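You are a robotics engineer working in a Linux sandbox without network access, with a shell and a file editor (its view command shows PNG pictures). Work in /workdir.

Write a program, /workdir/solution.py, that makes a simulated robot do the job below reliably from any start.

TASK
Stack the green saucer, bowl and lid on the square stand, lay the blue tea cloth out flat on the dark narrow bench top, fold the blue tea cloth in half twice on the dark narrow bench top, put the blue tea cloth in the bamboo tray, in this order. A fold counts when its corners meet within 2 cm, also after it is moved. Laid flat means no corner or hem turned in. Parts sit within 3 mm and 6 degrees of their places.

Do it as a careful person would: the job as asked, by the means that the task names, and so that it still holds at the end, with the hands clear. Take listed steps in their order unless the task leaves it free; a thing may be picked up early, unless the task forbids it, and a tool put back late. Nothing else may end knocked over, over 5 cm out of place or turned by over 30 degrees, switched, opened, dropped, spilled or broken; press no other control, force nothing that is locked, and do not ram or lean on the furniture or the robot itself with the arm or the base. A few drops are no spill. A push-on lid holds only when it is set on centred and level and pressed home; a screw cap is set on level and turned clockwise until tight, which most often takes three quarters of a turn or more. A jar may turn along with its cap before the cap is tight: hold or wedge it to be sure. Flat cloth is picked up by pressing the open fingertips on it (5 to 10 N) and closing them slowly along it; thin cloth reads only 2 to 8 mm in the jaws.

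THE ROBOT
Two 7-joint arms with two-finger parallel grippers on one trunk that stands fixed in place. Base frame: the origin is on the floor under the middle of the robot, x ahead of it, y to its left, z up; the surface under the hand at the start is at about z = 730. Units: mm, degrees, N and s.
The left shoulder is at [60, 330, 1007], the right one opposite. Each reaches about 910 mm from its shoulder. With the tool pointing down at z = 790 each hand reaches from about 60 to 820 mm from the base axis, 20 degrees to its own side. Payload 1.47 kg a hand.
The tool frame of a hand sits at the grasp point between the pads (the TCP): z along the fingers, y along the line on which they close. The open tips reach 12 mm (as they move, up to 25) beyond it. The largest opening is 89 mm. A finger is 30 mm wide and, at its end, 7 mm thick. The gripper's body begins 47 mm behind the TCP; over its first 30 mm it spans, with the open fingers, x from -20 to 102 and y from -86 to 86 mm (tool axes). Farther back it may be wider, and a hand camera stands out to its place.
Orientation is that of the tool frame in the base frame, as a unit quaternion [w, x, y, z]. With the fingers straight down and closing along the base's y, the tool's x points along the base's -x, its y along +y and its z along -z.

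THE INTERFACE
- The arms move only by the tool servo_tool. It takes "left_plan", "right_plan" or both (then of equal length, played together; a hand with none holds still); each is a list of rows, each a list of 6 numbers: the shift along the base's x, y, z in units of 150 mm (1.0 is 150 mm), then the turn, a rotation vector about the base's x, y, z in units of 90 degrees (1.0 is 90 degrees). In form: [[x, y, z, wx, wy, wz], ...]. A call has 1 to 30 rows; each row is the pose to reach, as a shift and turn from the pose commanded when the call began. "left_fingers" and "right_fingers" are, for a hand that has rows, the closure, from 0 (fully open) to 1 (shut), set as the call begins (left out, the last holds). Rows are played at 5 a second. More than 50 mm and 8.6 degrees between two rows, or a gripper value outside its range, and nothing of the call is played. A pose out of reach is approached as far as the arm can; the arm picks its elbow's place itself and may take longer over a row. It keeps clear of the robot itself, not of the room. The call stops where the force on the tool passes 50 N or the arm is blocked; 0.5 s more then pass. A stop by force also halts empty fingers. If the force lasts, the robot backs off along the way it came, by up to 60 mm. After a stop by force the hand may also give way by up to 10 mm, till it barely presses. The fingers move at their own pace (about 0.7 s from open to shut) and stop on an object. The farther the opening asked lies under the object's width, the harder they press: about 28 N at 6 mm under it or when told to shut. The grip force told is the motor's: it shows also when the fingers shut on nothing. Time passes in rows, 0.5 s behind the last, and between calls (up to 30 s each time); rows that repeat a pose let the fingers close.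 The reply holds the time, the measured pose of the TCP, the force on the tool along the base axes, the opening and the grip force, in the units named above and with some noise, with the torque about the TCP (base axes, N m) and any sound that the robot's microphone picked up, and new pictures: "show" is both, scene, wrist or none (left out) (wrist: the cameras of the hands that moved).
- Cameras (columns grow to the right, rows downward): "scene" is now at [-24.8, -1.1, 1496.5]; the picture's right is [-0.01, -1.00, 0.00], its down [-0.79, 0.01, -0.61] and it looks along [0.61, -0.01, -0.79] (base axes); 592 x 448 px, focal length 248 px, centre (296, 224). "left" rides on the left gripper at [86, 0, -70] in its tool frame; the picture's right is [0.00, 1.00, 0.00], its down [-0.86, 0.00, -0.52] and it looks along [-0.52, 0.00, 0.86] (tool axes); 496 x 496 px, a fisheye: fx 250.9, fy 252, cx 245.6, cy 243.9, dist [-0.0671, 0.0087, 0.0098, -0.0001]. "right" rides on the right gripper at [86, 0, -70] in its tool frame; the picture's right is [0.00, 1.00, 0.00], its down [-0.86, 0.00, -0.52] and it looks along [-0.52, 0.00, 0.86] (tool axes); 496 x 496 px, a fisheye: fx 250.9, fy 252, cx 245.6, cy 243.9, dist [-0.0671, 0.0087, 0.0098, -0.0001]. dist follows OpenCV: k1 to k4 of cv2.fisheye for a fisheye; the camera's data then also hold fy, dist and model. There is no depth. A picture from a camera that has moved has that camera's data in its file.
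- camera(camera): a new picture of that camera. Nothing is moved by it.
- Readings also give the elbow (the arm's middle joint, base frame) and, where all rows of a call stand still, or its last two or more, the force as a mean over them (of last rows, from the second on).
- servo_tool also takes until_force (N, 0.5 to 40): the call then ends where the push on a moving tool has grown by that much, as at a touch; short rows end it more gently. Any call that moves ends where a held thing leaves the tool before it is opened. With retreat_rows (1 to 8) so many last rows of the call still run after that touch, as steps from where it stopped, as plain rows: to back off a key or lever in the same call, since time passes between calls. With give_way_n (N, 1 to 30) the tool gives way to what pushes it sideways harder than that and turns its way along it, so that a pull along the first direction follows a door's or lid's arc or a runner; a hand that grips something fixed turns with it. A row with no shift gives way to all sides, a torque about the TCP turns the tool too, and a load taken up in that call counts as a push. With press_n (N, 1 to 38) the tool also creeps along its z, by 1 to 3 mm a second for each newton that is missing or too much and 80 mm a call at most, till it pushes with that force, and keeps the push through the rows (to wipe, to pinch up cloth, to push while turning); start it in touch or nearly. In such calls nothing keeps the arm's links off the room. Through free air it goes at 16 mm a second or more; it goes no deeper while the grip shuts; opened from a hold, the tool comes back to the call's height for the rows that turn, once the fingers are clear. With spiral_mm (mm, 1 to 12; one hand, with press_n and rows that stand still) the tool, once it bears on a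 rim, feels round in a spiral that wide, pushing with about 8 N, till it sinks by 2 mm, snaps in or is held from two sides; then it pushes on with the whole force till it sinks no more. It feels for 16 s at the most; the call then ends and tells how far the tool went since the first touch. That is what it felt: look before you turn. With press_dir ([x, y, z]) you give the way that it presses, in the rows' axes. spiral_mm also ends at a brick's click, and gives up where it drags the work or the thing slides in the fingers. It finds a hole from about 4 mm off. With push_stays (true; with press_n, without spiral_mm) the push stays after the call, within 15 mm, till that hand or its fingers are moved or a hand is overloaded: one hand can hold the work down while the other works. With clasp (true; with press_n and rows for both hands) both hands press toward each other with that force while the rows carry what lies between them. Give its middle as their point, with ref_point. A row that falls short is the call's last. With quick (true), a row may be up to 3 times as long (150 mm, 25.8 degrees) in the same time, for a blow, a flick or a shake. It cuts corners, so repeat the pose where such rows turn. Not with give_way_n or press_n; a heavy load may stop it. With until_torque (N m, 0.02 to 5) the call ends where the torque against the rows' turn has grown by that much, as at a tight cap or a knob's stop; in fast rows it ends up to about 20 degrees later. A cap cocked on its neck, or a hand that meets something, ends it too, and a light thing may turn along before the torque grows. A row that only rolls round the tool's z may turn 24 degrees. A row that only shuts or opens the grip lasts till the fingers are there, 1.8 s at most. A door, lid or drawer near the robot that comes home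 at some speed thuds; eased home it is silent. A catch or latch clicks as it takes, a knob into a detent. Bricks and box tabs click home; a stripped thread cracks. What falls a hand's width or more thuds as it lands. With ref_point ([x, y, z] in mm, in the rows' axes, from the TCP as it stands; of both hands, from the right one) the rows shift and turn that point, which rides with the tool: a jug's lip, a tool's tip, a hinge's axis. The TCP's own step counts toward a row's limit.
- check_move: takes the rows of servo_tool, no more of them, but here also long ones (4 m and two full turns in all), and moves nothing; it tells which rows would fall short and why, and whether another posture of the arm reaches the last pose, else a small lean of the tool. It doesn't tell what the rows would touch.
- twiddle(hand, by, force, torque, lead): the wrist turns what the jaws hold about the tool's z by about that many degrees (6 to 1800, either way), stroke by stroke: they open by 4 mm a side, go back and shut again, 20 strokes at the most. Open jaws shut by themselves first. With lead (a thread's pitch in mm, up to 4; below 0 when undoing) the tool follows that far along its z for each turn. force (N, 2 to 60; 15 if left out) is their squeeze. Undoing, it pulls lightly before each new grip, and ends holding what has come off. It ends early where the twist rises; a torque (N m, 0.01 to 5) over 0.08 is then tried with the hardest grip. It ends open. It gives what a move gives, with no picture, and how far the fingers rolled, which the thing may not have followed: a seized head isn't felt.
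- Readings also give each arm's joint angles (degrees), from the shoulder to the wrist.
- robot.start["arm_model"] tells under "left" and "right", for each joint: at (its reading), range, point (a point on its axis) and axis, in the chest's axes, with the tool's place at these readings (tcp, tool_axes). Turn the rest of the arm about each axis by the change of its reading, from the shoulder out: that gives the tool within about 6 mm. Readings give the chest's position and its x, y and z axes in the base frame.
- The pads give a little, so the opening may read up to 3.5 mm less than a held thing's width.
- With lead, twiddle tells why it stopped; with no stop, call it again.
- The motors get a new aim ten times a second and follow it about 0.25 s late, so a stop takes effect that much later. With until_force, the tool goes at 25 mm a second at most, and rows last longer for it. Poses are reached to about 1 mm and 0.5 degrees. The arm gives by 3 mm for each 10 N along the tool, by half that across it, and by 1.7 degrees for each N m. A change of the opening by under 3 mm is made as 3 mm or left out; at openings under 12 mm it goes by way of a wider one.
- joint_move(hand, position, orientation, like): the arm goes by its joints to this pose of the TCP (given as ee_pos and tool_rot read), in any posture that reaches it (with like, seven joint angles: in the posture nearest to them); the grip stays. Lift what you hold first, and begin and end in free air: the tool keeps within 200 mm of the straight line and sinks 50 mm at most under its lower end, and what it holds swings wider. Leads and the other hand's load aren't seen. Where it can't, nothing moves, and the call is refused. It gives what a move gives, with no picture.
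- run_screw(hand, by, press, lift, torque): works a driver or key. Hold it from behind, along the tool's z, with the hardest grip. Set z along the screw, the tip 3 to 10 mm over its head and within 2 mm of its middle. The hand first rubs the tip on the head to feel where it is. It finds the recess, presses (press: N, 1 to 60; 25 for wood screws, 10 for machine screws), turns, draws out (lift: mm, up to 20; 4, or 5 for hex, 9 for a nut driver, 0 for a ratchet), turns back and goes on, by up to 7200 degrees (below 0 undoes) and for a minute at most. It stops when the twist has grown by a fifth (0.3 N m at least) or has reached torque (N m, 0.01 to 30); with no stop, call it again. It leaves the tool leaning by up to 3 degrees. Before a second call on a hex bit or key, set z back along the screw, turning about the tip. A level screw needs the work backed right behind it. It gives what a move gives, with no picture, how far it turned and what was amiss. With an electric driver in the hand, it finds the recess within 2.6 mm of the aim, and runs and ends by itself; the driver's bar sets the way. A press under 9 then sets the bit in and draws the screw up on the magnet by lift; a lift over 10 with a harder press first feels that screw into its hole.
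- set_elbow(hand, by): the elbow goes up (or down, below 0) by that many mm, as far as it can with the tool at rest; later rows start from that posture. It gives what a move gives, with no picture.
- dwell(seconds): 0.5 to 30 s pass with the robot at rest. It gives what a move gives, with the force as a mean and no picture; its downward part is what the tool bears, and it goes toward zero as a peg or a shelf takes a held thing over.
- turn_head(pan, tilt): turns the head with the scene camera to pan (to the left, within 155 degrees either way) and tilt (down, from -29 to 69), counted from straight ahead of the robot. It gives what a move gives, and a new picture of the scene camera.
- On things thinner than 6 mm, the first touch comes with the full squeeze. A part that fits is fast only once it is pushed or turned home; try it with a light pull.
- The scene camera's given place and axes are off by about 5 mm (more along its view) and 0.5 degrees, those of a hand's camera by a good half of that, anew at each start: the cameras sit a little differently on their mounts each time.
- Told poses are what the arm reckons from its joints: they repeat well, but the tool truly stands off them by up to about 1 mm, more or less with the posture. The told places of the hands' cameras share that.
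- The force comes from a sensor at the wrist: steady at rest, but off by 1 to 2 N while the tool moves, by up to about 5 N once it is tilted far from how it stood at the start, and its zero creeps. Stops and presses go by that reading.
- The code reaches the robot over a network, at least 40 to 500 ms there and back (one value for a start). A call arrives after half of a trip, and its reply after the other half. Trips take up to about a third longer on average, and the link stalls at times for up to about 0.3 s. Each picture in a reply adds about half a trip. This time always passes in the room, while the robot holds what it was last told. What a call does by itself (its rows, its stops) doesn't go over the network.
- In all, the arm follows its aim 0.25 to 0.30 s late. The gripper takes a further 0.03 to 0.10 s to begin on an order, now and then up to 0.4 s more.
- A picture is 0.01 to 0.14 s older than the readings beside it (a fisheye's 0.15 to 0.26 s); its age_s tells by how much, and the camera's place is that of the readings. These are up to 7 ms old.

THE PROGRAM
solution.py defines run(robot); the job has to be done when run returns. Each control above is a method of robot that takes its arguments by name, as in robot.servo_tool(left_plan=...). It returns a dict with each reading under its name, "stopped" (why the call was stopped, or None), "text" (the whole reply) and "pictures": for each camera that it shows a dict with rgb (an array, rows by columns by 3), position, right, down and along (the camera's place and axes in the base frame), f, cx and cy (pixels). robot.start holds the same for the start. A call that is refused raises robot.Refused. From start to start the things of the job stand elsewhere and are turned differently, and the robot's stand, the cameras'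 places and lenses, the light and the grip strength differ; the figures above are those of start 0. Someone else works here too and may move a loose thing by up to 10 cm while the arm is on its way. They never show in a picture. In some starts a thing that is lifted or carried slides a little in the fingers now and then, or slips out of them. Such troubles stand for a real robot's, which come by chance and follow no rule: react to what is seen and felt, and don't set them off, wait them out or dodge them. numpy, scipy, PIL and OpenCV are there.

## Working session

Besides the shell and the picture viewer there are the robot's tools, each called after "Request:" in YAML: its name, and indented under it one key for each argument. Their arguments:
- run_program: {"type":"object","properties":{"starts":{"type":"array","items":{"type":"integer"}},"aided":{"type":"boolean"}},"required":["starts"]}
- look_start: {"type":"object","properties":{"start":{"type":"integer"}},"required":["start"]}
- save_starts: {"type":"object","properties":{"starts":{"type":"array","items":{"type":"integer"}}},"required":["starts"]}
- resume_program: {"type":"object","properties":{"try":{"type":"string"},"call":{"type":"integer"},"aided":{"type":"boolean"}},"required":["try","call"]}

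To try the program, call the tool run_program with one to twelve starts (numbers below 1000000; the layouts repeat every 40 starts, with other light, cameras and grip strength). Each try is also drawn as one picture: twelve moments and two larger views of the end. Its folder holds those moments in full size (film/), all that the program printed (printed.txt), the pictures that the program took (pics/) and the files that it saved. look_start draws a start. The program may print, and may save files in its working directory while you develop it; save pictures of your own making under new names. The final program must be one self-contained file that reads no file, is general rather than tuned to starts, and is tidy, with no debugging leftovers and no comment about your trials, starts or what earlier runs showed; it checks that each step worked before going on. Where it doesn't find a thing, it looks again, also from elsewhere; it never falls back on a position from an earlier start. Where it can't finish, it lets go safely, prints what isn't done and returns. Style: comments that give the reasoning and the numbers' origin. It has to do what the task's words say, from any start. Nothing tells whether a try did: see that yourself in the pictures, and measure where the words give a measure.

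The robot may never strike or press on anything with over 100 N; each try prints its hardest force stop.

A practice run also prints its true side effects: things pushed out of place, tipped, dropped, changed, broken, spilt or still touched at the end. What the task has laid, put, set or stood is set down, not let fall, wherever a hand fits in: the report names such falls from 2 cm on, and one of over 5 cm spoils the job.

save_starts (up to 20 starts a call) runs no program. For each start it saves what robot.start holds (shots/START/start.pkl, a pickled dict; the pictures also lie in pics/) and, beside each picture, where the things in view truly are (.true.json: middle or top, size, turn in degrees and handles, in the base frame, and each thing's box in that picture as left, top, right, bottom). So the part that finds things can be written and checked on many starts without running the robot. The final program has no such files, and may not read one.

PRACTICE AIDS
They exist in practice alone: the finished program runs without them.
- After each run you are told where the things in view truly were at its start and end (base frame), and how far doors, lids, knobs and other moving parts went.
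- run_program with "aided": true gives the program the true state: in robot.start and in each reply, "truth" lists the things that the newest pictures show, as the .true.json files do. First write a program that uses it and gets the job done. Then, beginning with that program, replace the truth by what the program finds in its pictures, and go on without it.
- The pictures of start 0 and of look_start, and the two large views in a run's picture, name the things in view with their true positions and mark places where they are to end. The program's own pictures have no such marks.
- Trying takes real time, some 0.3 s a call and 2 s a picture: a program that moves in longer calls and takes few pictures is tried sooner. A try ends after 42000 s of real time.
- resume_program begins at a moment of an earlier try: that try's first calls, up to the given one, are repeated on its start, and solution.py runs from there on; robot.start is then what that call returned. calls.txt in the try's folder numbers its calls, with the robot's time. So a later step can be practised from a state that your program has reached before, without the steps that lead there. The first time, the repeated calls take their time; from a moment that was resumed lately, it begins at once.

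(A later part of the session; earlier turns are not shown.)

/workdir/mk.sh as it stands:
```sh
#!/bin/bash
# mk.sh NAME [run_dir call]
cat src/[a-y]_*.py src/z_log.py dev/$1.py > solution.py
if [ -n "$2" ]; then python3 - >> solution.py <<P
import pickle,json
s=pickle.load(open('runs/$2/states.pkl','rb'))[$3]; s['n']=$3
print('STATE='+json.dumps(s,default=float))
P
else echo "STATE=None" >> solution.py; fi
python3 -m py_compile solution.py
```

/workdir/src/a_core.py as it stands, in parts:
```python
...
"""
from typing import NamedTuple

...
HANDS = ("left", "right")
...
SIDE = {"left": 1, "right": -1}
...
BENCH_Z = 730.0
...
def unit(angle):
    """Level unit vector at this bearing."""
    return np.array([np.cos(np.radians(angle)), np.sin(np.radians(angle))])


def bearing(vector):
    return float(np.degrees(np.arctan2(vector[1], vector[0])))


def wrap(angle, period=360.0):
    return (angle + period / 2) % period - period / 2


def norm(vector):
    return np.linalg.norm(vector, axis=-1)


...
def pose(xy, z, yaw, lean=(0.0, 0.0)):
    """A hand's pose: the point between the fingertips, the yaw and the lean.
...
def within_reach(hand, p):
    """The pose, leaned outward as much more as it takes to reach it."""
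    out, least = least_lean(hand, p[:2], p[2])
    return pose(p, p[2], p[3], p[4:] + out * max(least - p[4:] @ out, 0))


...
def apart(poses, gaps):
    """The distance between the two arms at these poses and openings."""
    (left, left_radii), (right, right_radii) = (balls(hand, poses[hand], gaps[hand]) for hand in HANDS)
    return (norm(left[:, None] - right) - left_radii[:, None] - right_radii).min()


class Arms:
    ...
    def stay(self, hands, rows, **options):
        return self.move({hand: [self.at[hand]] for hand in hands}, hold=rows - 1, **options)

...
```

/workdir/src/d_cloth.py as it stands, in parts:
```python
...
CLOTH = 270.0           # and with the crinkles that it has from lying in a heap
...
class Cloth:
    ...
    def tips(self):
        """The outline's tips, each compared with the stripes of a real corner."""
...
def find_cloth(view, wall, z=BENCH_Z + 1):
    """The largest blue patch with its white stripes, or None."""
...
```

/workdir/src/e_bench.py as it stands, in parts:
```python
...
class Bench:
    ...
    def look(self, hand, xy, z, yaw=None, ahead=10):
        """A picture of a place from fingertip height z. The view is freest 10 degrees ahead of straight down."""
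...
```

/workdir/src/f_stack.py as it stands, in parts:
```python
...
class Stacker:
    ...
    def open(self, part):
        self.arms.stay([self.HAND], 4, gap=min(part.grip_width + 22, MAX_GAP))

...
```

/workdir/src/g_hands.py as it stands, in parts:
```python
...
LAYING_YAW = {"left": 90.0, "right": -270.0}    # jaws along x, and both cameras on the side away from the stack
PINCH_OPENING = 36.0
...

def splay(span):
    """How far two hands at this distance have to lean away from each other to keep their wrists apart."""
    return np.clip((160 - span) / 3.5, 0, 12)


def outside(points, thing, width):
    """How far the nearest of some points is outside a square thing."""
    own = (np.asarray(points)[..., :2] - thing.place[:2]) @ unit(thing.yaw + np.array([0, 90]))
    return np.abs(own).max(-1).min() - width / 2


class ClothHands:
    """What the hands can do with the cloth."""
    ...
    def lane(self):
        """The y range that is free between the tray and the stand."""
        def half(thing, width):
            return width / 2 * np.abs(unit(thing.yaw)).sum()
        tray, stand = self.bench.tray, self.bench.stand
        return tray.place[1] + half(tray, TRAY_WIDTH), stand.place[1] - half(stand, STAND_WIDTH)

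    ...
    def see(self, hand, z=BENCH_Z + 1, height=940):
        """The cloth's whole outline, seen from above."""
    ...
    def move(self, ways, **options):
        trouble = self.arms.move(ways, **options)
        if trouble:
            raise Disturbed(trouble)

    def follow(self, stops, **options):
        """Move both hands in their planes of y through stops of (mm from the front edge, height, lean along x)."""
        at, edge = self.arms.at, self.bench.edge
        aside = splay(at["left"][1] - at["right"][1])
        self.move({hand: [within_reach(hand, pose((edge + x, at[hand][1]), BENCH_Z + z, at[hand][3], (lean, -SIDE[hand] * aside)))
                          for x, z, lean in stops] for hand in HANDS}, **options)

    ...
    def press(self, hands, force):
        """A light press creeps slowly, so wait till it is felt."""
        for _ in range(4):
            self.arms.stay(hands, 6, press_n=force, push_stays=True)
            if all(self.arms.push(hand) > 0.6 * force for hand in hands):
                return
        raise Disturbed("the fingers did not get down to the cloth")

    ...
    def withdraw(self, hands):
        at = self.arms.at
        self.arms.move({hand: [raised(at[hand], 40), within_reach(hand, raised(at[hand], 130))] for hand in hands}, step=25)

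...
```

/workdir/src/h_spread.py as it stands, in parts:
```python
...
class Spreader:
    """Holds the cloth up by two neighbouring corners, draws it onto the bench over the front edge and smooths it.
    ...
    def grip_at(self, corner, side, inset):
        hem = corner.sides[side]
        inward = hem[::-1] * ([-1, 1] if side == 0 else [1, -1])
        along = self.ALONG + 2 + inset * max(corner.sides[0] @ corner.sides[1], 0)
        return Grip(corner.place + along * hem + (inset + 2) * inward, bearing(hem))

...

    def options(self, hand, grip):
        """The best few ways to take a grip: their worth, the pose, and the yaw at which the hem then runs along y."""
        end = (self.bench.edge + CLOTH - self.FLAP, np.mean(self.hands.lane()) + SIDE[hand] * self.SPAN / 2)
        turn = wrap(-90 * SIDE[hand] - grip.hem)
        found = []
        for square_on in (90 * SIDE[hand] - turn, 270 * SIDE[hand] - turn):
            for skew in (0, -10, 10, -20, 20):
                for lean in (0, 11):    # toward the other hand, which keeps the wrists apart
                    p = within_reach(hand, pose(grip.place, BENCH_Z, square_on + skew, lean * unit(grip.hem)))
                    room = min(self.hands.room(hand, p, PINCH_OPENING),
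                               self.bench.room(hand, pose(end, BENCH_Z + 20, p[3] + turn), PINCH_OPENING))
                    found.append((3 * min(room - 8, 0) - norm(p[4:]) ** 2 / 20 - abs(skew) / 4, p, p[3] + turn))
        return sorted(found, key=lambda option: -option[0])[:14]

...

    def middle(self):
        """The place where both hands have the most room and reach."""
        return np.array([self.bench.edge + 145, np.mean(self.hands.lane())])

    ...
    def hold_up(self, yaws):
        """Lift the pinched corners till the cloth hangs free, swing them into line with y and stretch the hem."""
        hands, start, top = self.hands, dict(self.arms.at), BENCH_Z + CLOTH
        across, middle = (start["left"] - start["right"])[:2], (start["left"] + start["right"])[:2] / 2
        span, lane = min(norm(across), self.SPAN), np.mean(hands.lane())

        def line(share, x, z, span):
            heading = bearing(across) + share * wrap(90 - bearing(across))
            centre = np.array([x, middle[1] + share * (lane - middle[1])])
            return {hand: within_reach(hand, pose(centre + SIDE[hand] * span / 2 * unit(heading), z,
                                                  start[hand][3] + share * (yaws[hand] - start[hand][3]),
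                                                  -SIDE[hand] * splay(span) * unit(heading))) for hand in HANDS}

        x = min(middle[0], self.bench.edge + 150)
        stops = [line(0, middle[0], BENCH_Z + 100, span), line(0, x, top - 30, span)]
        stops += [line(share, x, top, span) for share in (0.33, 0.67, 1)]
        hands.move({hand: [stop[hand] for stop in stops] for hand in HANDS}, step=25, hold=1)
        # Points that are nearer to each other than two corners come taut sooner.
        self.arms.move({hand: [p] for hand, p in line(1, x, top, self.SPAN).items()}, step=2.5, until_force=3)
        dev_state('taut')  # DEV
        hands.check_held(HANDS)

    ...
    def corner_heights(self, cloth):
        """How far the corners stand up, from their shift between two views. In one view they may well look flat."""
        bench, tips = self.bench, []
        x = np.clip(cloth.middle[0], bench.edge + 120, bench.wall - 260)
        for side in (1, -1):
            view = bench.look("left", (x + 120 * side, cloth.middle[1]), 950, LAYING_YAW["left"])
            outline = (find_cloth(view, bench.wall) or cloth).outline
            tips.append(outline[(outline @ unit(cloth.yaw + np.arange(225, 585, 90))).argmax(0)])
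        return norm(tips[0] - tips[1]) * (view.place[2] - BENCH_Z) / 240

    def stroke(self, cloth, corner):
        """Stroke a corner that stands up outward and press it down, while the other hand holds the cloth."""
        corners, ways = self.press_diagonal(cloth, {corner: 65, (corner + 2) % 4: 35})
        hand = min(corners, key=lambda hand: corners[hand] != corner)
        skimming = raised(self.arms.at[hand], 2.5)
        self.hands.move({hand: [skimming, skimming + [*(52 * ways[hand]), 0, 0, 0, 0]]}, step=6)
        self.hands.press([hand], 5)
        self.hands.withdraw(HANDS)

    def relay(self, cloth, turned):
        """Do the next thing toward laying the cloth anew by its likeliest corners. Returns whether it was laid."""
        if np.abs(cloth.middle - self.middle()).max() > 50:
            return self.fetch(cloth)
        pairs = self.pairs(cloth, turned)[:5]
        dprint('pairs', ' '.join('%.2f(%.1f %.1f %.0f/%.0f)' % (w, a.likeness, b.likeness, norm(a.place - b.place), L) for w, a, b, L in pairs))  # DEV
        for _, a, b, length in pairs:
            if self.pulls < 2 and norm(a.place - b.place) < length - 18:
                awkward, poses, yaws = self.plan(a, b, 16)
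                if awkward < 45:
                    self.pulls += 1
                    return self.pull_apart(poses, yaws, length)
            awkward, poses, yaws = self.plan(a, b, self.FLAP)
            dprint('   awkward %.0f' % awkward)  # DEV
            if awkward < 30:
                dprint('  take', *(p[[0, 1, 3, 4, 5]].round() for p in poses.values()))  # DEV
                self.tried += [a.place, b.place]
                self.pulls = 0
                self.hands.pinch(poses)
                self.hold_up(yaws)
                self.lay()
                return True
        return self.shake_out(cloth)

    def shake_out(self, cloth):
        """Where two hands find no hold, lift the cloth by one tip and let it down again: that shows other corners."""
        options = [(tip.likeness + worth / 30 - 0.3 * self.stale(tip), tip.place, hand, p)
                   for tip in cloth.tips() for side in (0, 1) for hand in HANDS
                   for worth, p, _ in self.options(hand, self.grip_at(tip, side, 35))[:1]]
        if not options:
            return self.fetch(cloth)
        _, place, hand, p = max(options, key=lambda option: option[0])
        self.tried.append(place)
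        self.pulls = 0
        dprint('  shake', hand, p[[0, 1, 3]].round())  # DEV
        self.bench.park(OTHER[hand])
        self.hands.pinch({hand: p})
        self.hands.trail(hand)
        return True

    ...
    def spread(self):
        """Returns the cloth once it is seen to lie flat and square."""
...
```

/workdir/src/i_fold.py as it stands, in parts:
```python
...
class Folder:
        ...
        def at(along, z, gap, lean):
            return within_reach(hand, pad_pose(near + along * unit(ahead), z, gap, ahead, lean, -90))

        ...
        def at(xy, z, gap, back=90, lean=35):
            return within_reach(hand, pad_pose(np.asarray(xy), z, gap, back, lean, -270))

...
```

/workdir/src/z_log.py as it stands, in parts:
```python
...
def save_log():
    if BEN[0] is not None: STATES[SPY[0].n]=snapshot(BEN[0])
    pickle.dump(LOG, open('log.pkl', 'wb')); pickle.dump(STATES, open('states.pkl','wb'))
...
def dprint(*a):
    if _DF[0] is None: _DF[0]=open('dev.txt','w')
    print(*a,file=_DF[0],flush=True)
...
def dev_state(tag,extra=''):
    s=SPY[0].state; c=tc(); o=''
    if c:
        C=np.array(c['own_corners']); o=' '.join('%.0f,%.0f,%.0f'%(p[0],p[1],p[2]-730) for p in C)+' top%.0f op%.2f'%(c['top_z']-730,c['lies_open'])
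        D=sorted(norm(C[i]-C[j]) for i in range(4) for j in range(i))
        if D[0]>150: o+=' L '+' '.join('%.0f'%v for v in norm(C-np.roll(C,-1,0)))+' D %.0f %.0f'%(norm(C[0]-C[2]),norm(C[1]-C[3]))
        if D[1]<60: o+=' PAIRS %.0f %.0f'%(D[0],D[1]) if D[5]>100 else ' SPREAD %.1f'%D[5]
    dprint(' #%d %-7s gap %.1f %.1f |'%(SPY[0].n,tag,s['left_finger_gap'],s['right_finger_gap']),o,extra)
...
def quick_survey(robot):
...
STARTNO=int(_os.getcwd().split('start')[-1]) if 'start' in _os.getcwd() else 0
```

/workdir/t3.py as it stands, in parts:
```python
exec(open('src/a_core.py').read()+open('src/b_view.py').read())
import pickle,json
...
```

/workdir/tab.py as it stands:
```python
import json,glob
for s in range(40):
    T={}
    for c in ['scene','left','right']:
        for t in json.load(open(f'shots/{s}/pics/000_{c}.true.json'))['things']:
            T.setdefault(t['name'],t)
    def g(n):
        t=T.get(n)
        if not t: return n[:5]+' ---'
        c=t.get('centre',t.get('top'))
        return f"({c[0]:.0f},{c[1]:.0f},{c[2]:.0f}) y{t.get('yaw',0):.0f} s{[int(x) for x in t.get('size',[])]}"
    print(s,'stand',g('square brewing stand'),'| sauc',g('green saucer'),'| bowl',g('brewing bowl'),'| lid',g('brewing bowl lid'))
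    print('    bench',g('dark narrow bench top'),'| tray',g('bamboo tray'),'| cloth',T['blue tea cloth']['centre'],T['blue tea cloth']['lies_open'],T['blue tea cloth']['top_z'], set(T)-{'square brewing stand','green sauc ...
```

View /workdir/v/a.png

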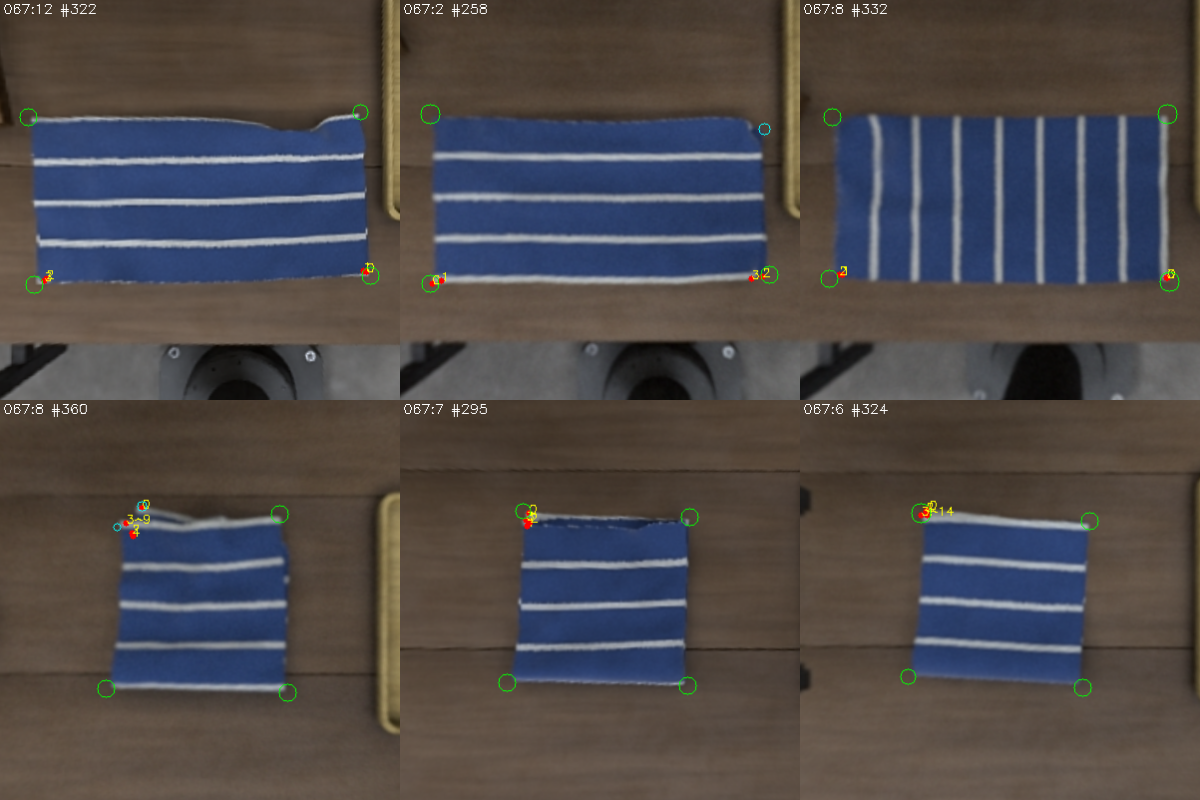

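```bash
cd /workdir; rm -rf src_old3; cp -r src src_old3; python3 - <<'E'
import re
p='src/h_spread.py'; s=open(p).read()
a=s.index('    def options('); b=s.index('    def middle(')
s=s[:a]+'''    def options(self, hand, grip, opening):
        """The best few ways to take a grip: their worth, the pose, and the yaw at which the hem then runs along y."""
        end = (self.bench.edge + CLOTH - self.FLAP, np.mean(self.hands.lane()) + SIDE[hand] * self.SPAN / 2)
        turn = wrap(-90 * SIDE[hand] - grip.hem)
        found = []
        for square_on in (90 * SIDE[hand] - turn, 270 * SIDE[hand] - turn):
            for yaw in square_on + np.array([0, -10, 10, -20, 20]):
                for lean in (0, -6, 6, -11, 11, -16, 16):   # for reach, or to keep the wrists apart
                    p = within_reach(hand, pose(grip.place, BENCH_Z, yaw, lean * unit(yaw)))
                    room = min(self.hands.room(hand, p, opening),
                               self.bench.room(hand, pose(end, BENCH_Z + 20, yaw + turn), PINCH_OPENING))
                    # A pinch gathers nothing if one fingertip is 5 mm higher than the other.
                    uneven = opening * np.radians(p[4:] @ unit(yaw + 90))
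                    worth = 3 * min(room - 8, 0) - 2 * uneven ** 2 - norm(p[4:]) ** 2 / 30 - abs(yaw - square_on) / 4
                    found.append((worth, p, yaw + turn))
        return sorted(found, key=lambda option: -option[0])[:22]

    def plan(self, a, b, inset, opening):
        """The best way to take two tips: how awkward it is, the poses, and the yaws at which the hem runs along y."""
        plans = []
        for left, right in product(self.options("left", self.grip_at(b, 1, inset), opening),
                                   self.options("right", self.grip_at(a, 0, inset), opening)):
            worths, poses, yaws = (dict(zip(HANDS, column)) for column in zip(left, right))
            # The robot blocks its arms at some 40 mm from each other.
            crowded = max(42 - apart(poses, dict.fromkeys(HANDS, PINCH_OPENING)), 0)
            plans.append((2 * crowded - sum(worths.values()), poses, yaws))
        return min(plans, key=lambda plan: plan[0])

'''+s[b:]
a=s.index('        def line(share'); b=s.index("        dev_state('taut')")
s=s[:a]+'''        def line(share, z, span=span, leaning=1):
            heading = bearing(across) + share * wrap(90 - bearing(across))
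            centre = middle + share * (above - middle)
            return {hand: within_reach(hand, pose(
                centre + SIDE[hand] * span / 2 * unit(heading), BENCH_Z + z, p[3] + share * (yaws[hand] - p[3]),
                leaning * p[4:] @ unit(bearing(across)) * unit(heading))) for hand, p in start.items()}

        # Swinging on the way up keeps the nearer hand from rising into the other's forearm.
        stops = [line(0, 70), line(0.3, CLOTH - 100), line(0.65, CLOTH - 30), line(1, CLOTH)]
        hands.move({hand: [stop[hand] for stop in stops] for hand in HANDS}, step=22, hold=1)
        # Points that are nearer to each other than two corners come taut sooner.
        self.arms.move({hand: [p] for hand, p in line(1, CLOTH, self.SPAN, 0).items()}, step=2.5, until_force=3)
'''+s[b:]
s=s.replace('''        hands, start, top = self.hands, dict(self.arms.at), BENCH_Z + CLOTH
''','''        hands, start = self.hands, dict(self.arms.at)
''').replace('''        span, lane = min(norm(across), self.SPAN), np.mean(hands.lane())
''','''        span, above = min(norm(across), self.SPAN), (min(middle[0], self.bench.edge + 150), np.mean(hands.lane()))
''')
s=s.replace('self.plan(a, b, 16)','self.plan(a, b, 16, 0)').replace('self.plan(a, b, self.FLAP)','self.plan(a, b, self.FLAP, PINCH_OPENING)')
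s=s.replace('self.options(hand, self.grip_at(tip, side, 35))[:1]','self.options(hand, self.grip_at(tip, side, 35), PINCH_OPENING)[:1]')
a=s.index('        bench, tips = self.bench, []'); b=s.index('    def stroke(')
s=s[:a]+'''        bench, tips, places = self.bench, [], []
        farthest = min(cloth.middle[0] + 120, bench.wall - 140, 660)    # beyond that the hand would have to lean
        for x in (farthest, farthest - 230):
            view = bench.look("left", (x, cloth.middle[1]), 950, LAYING_YAW["left"])
            outline = (find_cloth(view, bench.wall) or cloth).outline
            tips.append(outline[(outline @ unit(cloth.yaw + np.arange(225, 585, 90))).argmax(0)])
            places.append(view.place)
        return norm(tips[0] - tips[1]) * (places[0][2] - BENCH_Z) / norm(places[0] - places[1])

'''+s[b:]
open(p,'w').write(s)
p='src/g_hands.py'; s=open(p).read()
a=s.index('def splay('); b=s.index('def outside(')
s=s[:a]+s[b:]
s=s.replace('''        aside = splay(at["left"][1] - at["right"][1])
''','').replace('(lean, -SIDE[hand] * aside)','(lean, at[hand][5])')
open(p,'w').write(s)
p='src/a_core.py'; s=open(p).read()
s=s.replace('from typing import','from itertools import product\nfrom typing import')
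open(p,'w').write(s)
E
cat > dev/l1.py <<'E'
MAXLAYS=9
def ending(self,v):
    H,h=self.hands,CLOTH-self.FLAP
    H.follow([(-15,h+50,0)],step=25,hold=3)
    def start(lean,x=h-2,z=52): H.follow([(-15,110,0),(70,90,lean/2),(x,z,lean)],step=20)
    def off(x,z,lean,gap=24):
        self.arms.stay(HANDS,4,gap=gap); u=unit(lean)
        H.follow([(x-45*u[1],z+45*u[0],lean),(x-45*u[1],130,0)],step=25)
    if v==0:
        start(0); H.follow([(h-2,42,0),(h-22,22,0)],step=7,hold=1); off(h-22,22,0,30)
    if v==1:
        start(35,z=45); H.follow([(h-2,13,35)],step=7,hold=1); off(h-2,13,35)
    if v==2:
        start(45,x=h-12,z=45); H.follow([(h-2,15,45)],step=7,hold=1); off(h-2,15,45)
    if v==3:
        start(0); H.follow([(h-2,42,0),(h-27,17,0),(h-32,7,0),(h+5,5,0)],step=5,hold=1)
        H.press(HANDS,3); self.arms.stay(HANDS,5,gap=40,press_n=3); H.withdraw(HANDS)
    if v==4:
        start(35,z=45); H.follow([(h-2,32,35),(h-14,12,35),(h+5,10,35)],step=5,hold=1); off(h+5,10,35,20)
    if v==5:
        start(35,z=45); H.follow([(h-2,30,35),(h-8,10,35),(h+5,4,0)],step=5,hold=1)
        H.press(HANDS,3); self.arms.stay(HANDS,5,gap=40,press_n=3); H.withdraw(HANDS)
    H.expected=np.array([self.bench.edge+125,np.mean(H.lane())])
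def run(robot):
    t0=_time.time()
    robot,B=quick_survey(robot)
    H=ClothHands(B); S=Spreader(H); V=[STARTNO//40%6]
    def lay(self): dprint('  variant',V[0]); ending(self,V[0])
    Spreader.lay=lay
    dprint('STACKED #%d edge %.0f lane %.0f %.0f'%(robot.n,B.edge,*H.lane()))
    try:
        cloth=S.spread(); dprint('FLAT')
        S.tried=[]; S.relay(cloth,False); H.see('left')
    except (Failed,Disturbed) as e: print('FAILED',e)
    finally: dev_state('END','real %.0f'%(_time.time()-t0)); save_log()
E
./mk.sh l1; python3 tab.py 2>/dev/null | head -45
```

```text
0 stand (685,291,737) y-162 s[120, 120, 14] | sauc (679,449,739) y128 s[80, 78, 19] | bowl (478,407,753) y20 s[72, 70, 47] | lid (516,250,743) y66 s[59, 59, 26]
    bench (624,-265,730) y-90 s[1450, 428] | tray (600,-255,739) y-90 s[190, 190, 18] | cloth [691.0, 57.0, 746.0] 0.33 783.0 set()
1 stand (482,231,737) y-56 s[120, 120, 14] | sauc (543,388,739) y115 s[80, 78, 19] | bowl (338,314,753) y161 s[72, 70, 47] | lid (320,195,743) y-113 s[59, 59, 26]
    bench (424,-265,730) y-90 s[1450, 428] | tray (400,-255,739) y-90 s[190, 190, 18] | cloth [406.0, 15.0, 746.0] 0.35 788.0 set()
2 stand (672,284,737) y116 s[120, 120, 14] | sauc (727,459,739) y-75 s[80, 78, 19] | bowl (538,424,753) y-180 s[72, 70, 47] | lid (502,169,743) y-29 s[59, 59, 26]
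    bench (624,-215,730) y-90 s[1450, 428] | tray (600,-205,739) y-90 s[190, 190, 18] | cloth [722.0, 45.0, 746.0] 0.29 783.0 {'upper lantern storey'}
3 stand (500,213,737) y87 s[120, 120, 14] | sauc (555,359,739) y-66 s[80, 78, 19] | bowl (322,198,753) y87 s[72, 70, 47] | lid (343,411,743) y29 s[59, 59, 26]
    bench (424,-265,730) y-90 s[1450, 428] | tray (400,-255,739) y-90 s[190, 190, 18] | cloth [510.0, 43.0, 748.0] 0.32 792.0 set()
4 stand (576,270,737) y6 s[120, 120, 14] | sauc (664,407,739) y100 s[80, 78, 19] | bowl (414,398,753) y-10 s[72, 70, 47] | lid (348,291,743) y38 s[59, 59, 26]
    bench (524,-265,730) y-90 s[1450, 428] | tray (500,-255,739) y-90 s[190, 190, 18] | cloth [550.0, 13.0, 746.0] 0.32 782.0 {'lantern floor', 'large lantern roof', 'upper lantern storey', 'finished pagoda lantern'}
5 stand (564,241,737) y133 s[120, 120, 14] | sauc (523,412,739) y-14 s[80, 78, 19] | bowl (396,398,753) y-38 s[72, 70, 47] | lid (372,276,743) y-160 s[59, 59, 26]
    bench (524,-265,730) y-90 s[1450, 428] | tray (500,-255,739) y-90 s[190, 190, 18] | cloth [547.0, -3.0, 748.0] 0.35 790.0 set()
6 stand (621,270,737) y74 s[120, 120, 14] | sauc (609,428,739) y171 s[80, 78, 19] | bowl (466,370,753) y-72 s[72, 70, 47] | lid (477,158,743) y-143 s[59, 59, 26]
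    bench (624,-265,730) y-90 s[1450, 428] | tray (600,-255,739) y-90 s[190, 190, 18] | cloth [649.0, 62.0, 751.0] 0.25 796.0 set()
7 stand (561,273,737) y167 s[120, 120, 14] | sauc (544,406,739) y86 s[80, 78, 19] | bowl (437,424,753) y61 s[72, 70, 47] | lid (374,246,743) y68 s[59, 59, 26]
    bench (524,-265,730) y-90 s[1450, 428] | tray (500,-255,739) y-90 s[190, 190, 18] | cloth [604.0, 49.0, 749.0] 0.24 784.0 set()
8 stand (477,238,737) y65 s[120, 120, 14] | sauc (620,374,739) y11 s[80, 78, 19] | bowl (379,415,753) y-63 s[72, 70, 47] | lid (335,225,743) y-44 s[59, 59, 26]
    bench (524,-265,730) y-90 s[1450, 428] | tray (500,-255,739) y-90 s[190, 190, 18] | cloth [535.0, -15.0, 750.0] 0.24 788.0 {'upper lantern storey', 'lotus bud'}
9 stand (678,211,737) y95 s[120, 120, 14] | sauc (724,374,739) y-124 s[80, 78, 19] | bowl (523,362,753) y172 s[72, 70, 47] | lid (522,214,743) y133 s[59, 59, 26]
    bench (624,-265,730) y-90 s[1450, 428] | tray (600,-255,739) y-90 s[190, 190, 18] | cloth [675.0, 5.0, 747.0] 0.31 788.0 {'upper lantern storey'}
10 stand (607,270,737) y23 s[120, 120, 14] | sauc (586,449,739) y-70 s[80, 78, 19] | bowl (383,388,753) y5 s[72, 70, 47] | lid (444,269,743) y-145 s[59, 59, 26]
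    bench (524,-265,730) y-90 s[1450, 428] | tray (500,-255,739) y-90 s[190, 190, 18] | cloth [504.0, 3.0, 746.0] 0.32 782.0 {'upper lantern storey'}
11 stand (723,255,737) y80 s[120, 120, 14] | sauc (719,441,739) y27 s[80, 78, 19] | bowl (514,250,753) y79 s[72, 70, 47] | lid (472,349,743) y113 s[59, 59, 26]
    bench (624,-265,730) y-90 s[1450, 428] | tray (600,-255,739) y-90 s[190, 190, 18] | cloth [715.0, -17.0, 747.0] 0.3 786.0 {'upper lantern storey'}
12 stand (628,218,737) y102 s[120, 120, 14] | sauc (614,388,739) y115 s[80, 78, 19] | bowl (482,377,753) y146 s[72, 70, 47] | lid (466,239,743) y166 s[59, 59, 26]
    bench (624,-265,730) y-90 s[1450, 428] | tray (600,-255,739) y-90 s[190, 190, 18] | cloth [634.0, 11.0, 747.0] 0.31 787.0 {'upper lantern storey'}
13 stand (632,311,737) y-100 s[120, 120, 14] | sauc (603,483,739) y120 s[80, 78, 19] | bowl (442,470,753) y-38 s[72, 70, 47] | lid (484,253,743) y69 s[59, 59, 26]
    bench (624,-165,730) y-90 s[1450, 428] | tray (600,-155,739) y-90 s[190, 190, 18] | cloth [723.0, 99.0, 748.0] 0.31 790.0 {'upper lantern storey', 'lotus bud'}
14 stand (450,235,737) y70 s[120, 120, 14] | sauc (540,384,739) y-53 s[80, 78, 19] | bowl (341,385,753) y80 s[72, 70, 47] | lid (280,249,743) y8 s[59, 59, 26]
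    bench (424,-265,730) y-90 s[1450, 428] | tray (400,-255,739) y-90 s[190, 190, 18] | cloth [492.0, 17.0, 746.0] 0.34 783.0 set()
15 stand (668,264,737) y115 s[120, 120, 14] | sauc (585,410,739) y95 s[80, 78, 19] | bowl (477,384,753) y-146 s[72, 70, 47] | lid (521,192,743) y-59 s[59, 59, 26]
    bench (624,-265,730) y-90 s[1450, 428] | tray (600,-255,739) y-90 s[190, 190, 18] | cloth [637.0, 70.0, 746.0] 0.32 785.0 {'lantern floor', 'large lantern roof', 'upper lantern storey'}
16 stand (609,273,737) y-177 s[120, 120, 14] | sauc (660,442,739) y154 s[80, 78, 19] | bowl (453,468,753) y-109 s[72, 70, 47] | lid (383,367,743) y-16 s[59, 59, 26]
    bench (524,-215,730) y-90 s[1450, 428] | tray (500,-205,739) y-90 s[190, 190, 18] | cloth [561.0, 37.0, 747.0] 0.31 786.0 {'large lantern roof', 'upper lantern storey'}
17 stand (572,254,737) y31 s[120, 120, 14] | sauc (604,427,739) y78 s[80, 78, 19] | bowl (405,380,753) y19 s[72, 70, 47] | lid (383,149,743) y-162 s[59, 59, 26]
    bench (524,-265,730) y-90 s[1450, 428] | tray (500,-255,739) y-90 s[190, 190, 18] | cloth [542.0, 0.0, 746.0] 0.32 785.0 {'upper lantern storey', 'lotus bud'}
18 stand (717,272,737) y72 s[120, 120, 14] | sauc (683,423,739) y-141 s[80, 78, 19] | bowl (520,422,753) y111 s[72, 70, 47] | lid (483,314,743) y177 s[59, 59, 26]
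    bench (624,-215,730) y-90 s[1450, 428] | tray (600,-205,739) y-90 s[190, 190, 18] | cloth [661.0, 57.0, 746.0] 0.32 784.0 {'upper lantern storey'}
19 stand (527,270,737) y154 s[120, 120, 14] | sauc (593,427,739) y-41 s[80, 78, 19] | bowl (472,437,753) y-167 s[72, 70, 47] | lid (387,337,743) y-55 s[59, 59, 26]
    bench (574,-215,730) y-90 s[1450, 428] | tray (550,-205,739) y-90 s[190, 190, 18] | cloth [616.0, 57.0, 747.0] 0.33 785.0 {'upper lantern storey'}
20 stand (619,231,737) y30 s[120, 120, 14] | sauc (667,395,739) y-108 s[80, 78, 19] | bowl (515,417,753) y65 s[72, 70, 47] | lid (465,155,743) y62 s[59, 59, 26]
    bench (574,-265,730) y-90 s[1450, 428] | tray (550,-255,739) y-90 s[190, 190, 18] | cloth [548.0, 33.0, 747.0] 0.34 787.0 {'upper lantern storey'}
21 stand (568,308,737) y66 s[120, 120, 14] | sauc (569,467,739) y-79 s[80, 78, 19] | bowl (385,394,753) y-31 s[72, 70, 47] | lid (370,127,743) y80 s[59, 59, 26]
    bench (524,-265,730) y-90 s[1450, 428] | tray (500,-255,739) y-90 s[190, 190, 18] | cloth [607.0, 5.0, 747.0] 0.3 784.0 {'seed pod', 'petal rack', 'small pink petal', 'lotus bud'}
22 stand (596,267,737) y0 s[120, 120, 14] | sauc (550,438,739) y115 s[80, 78, 19] | bowl (390,368,753) y-15 s[72, 70, 47] | lid (392,137,743) y-140 s[59, 59, 26]
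```

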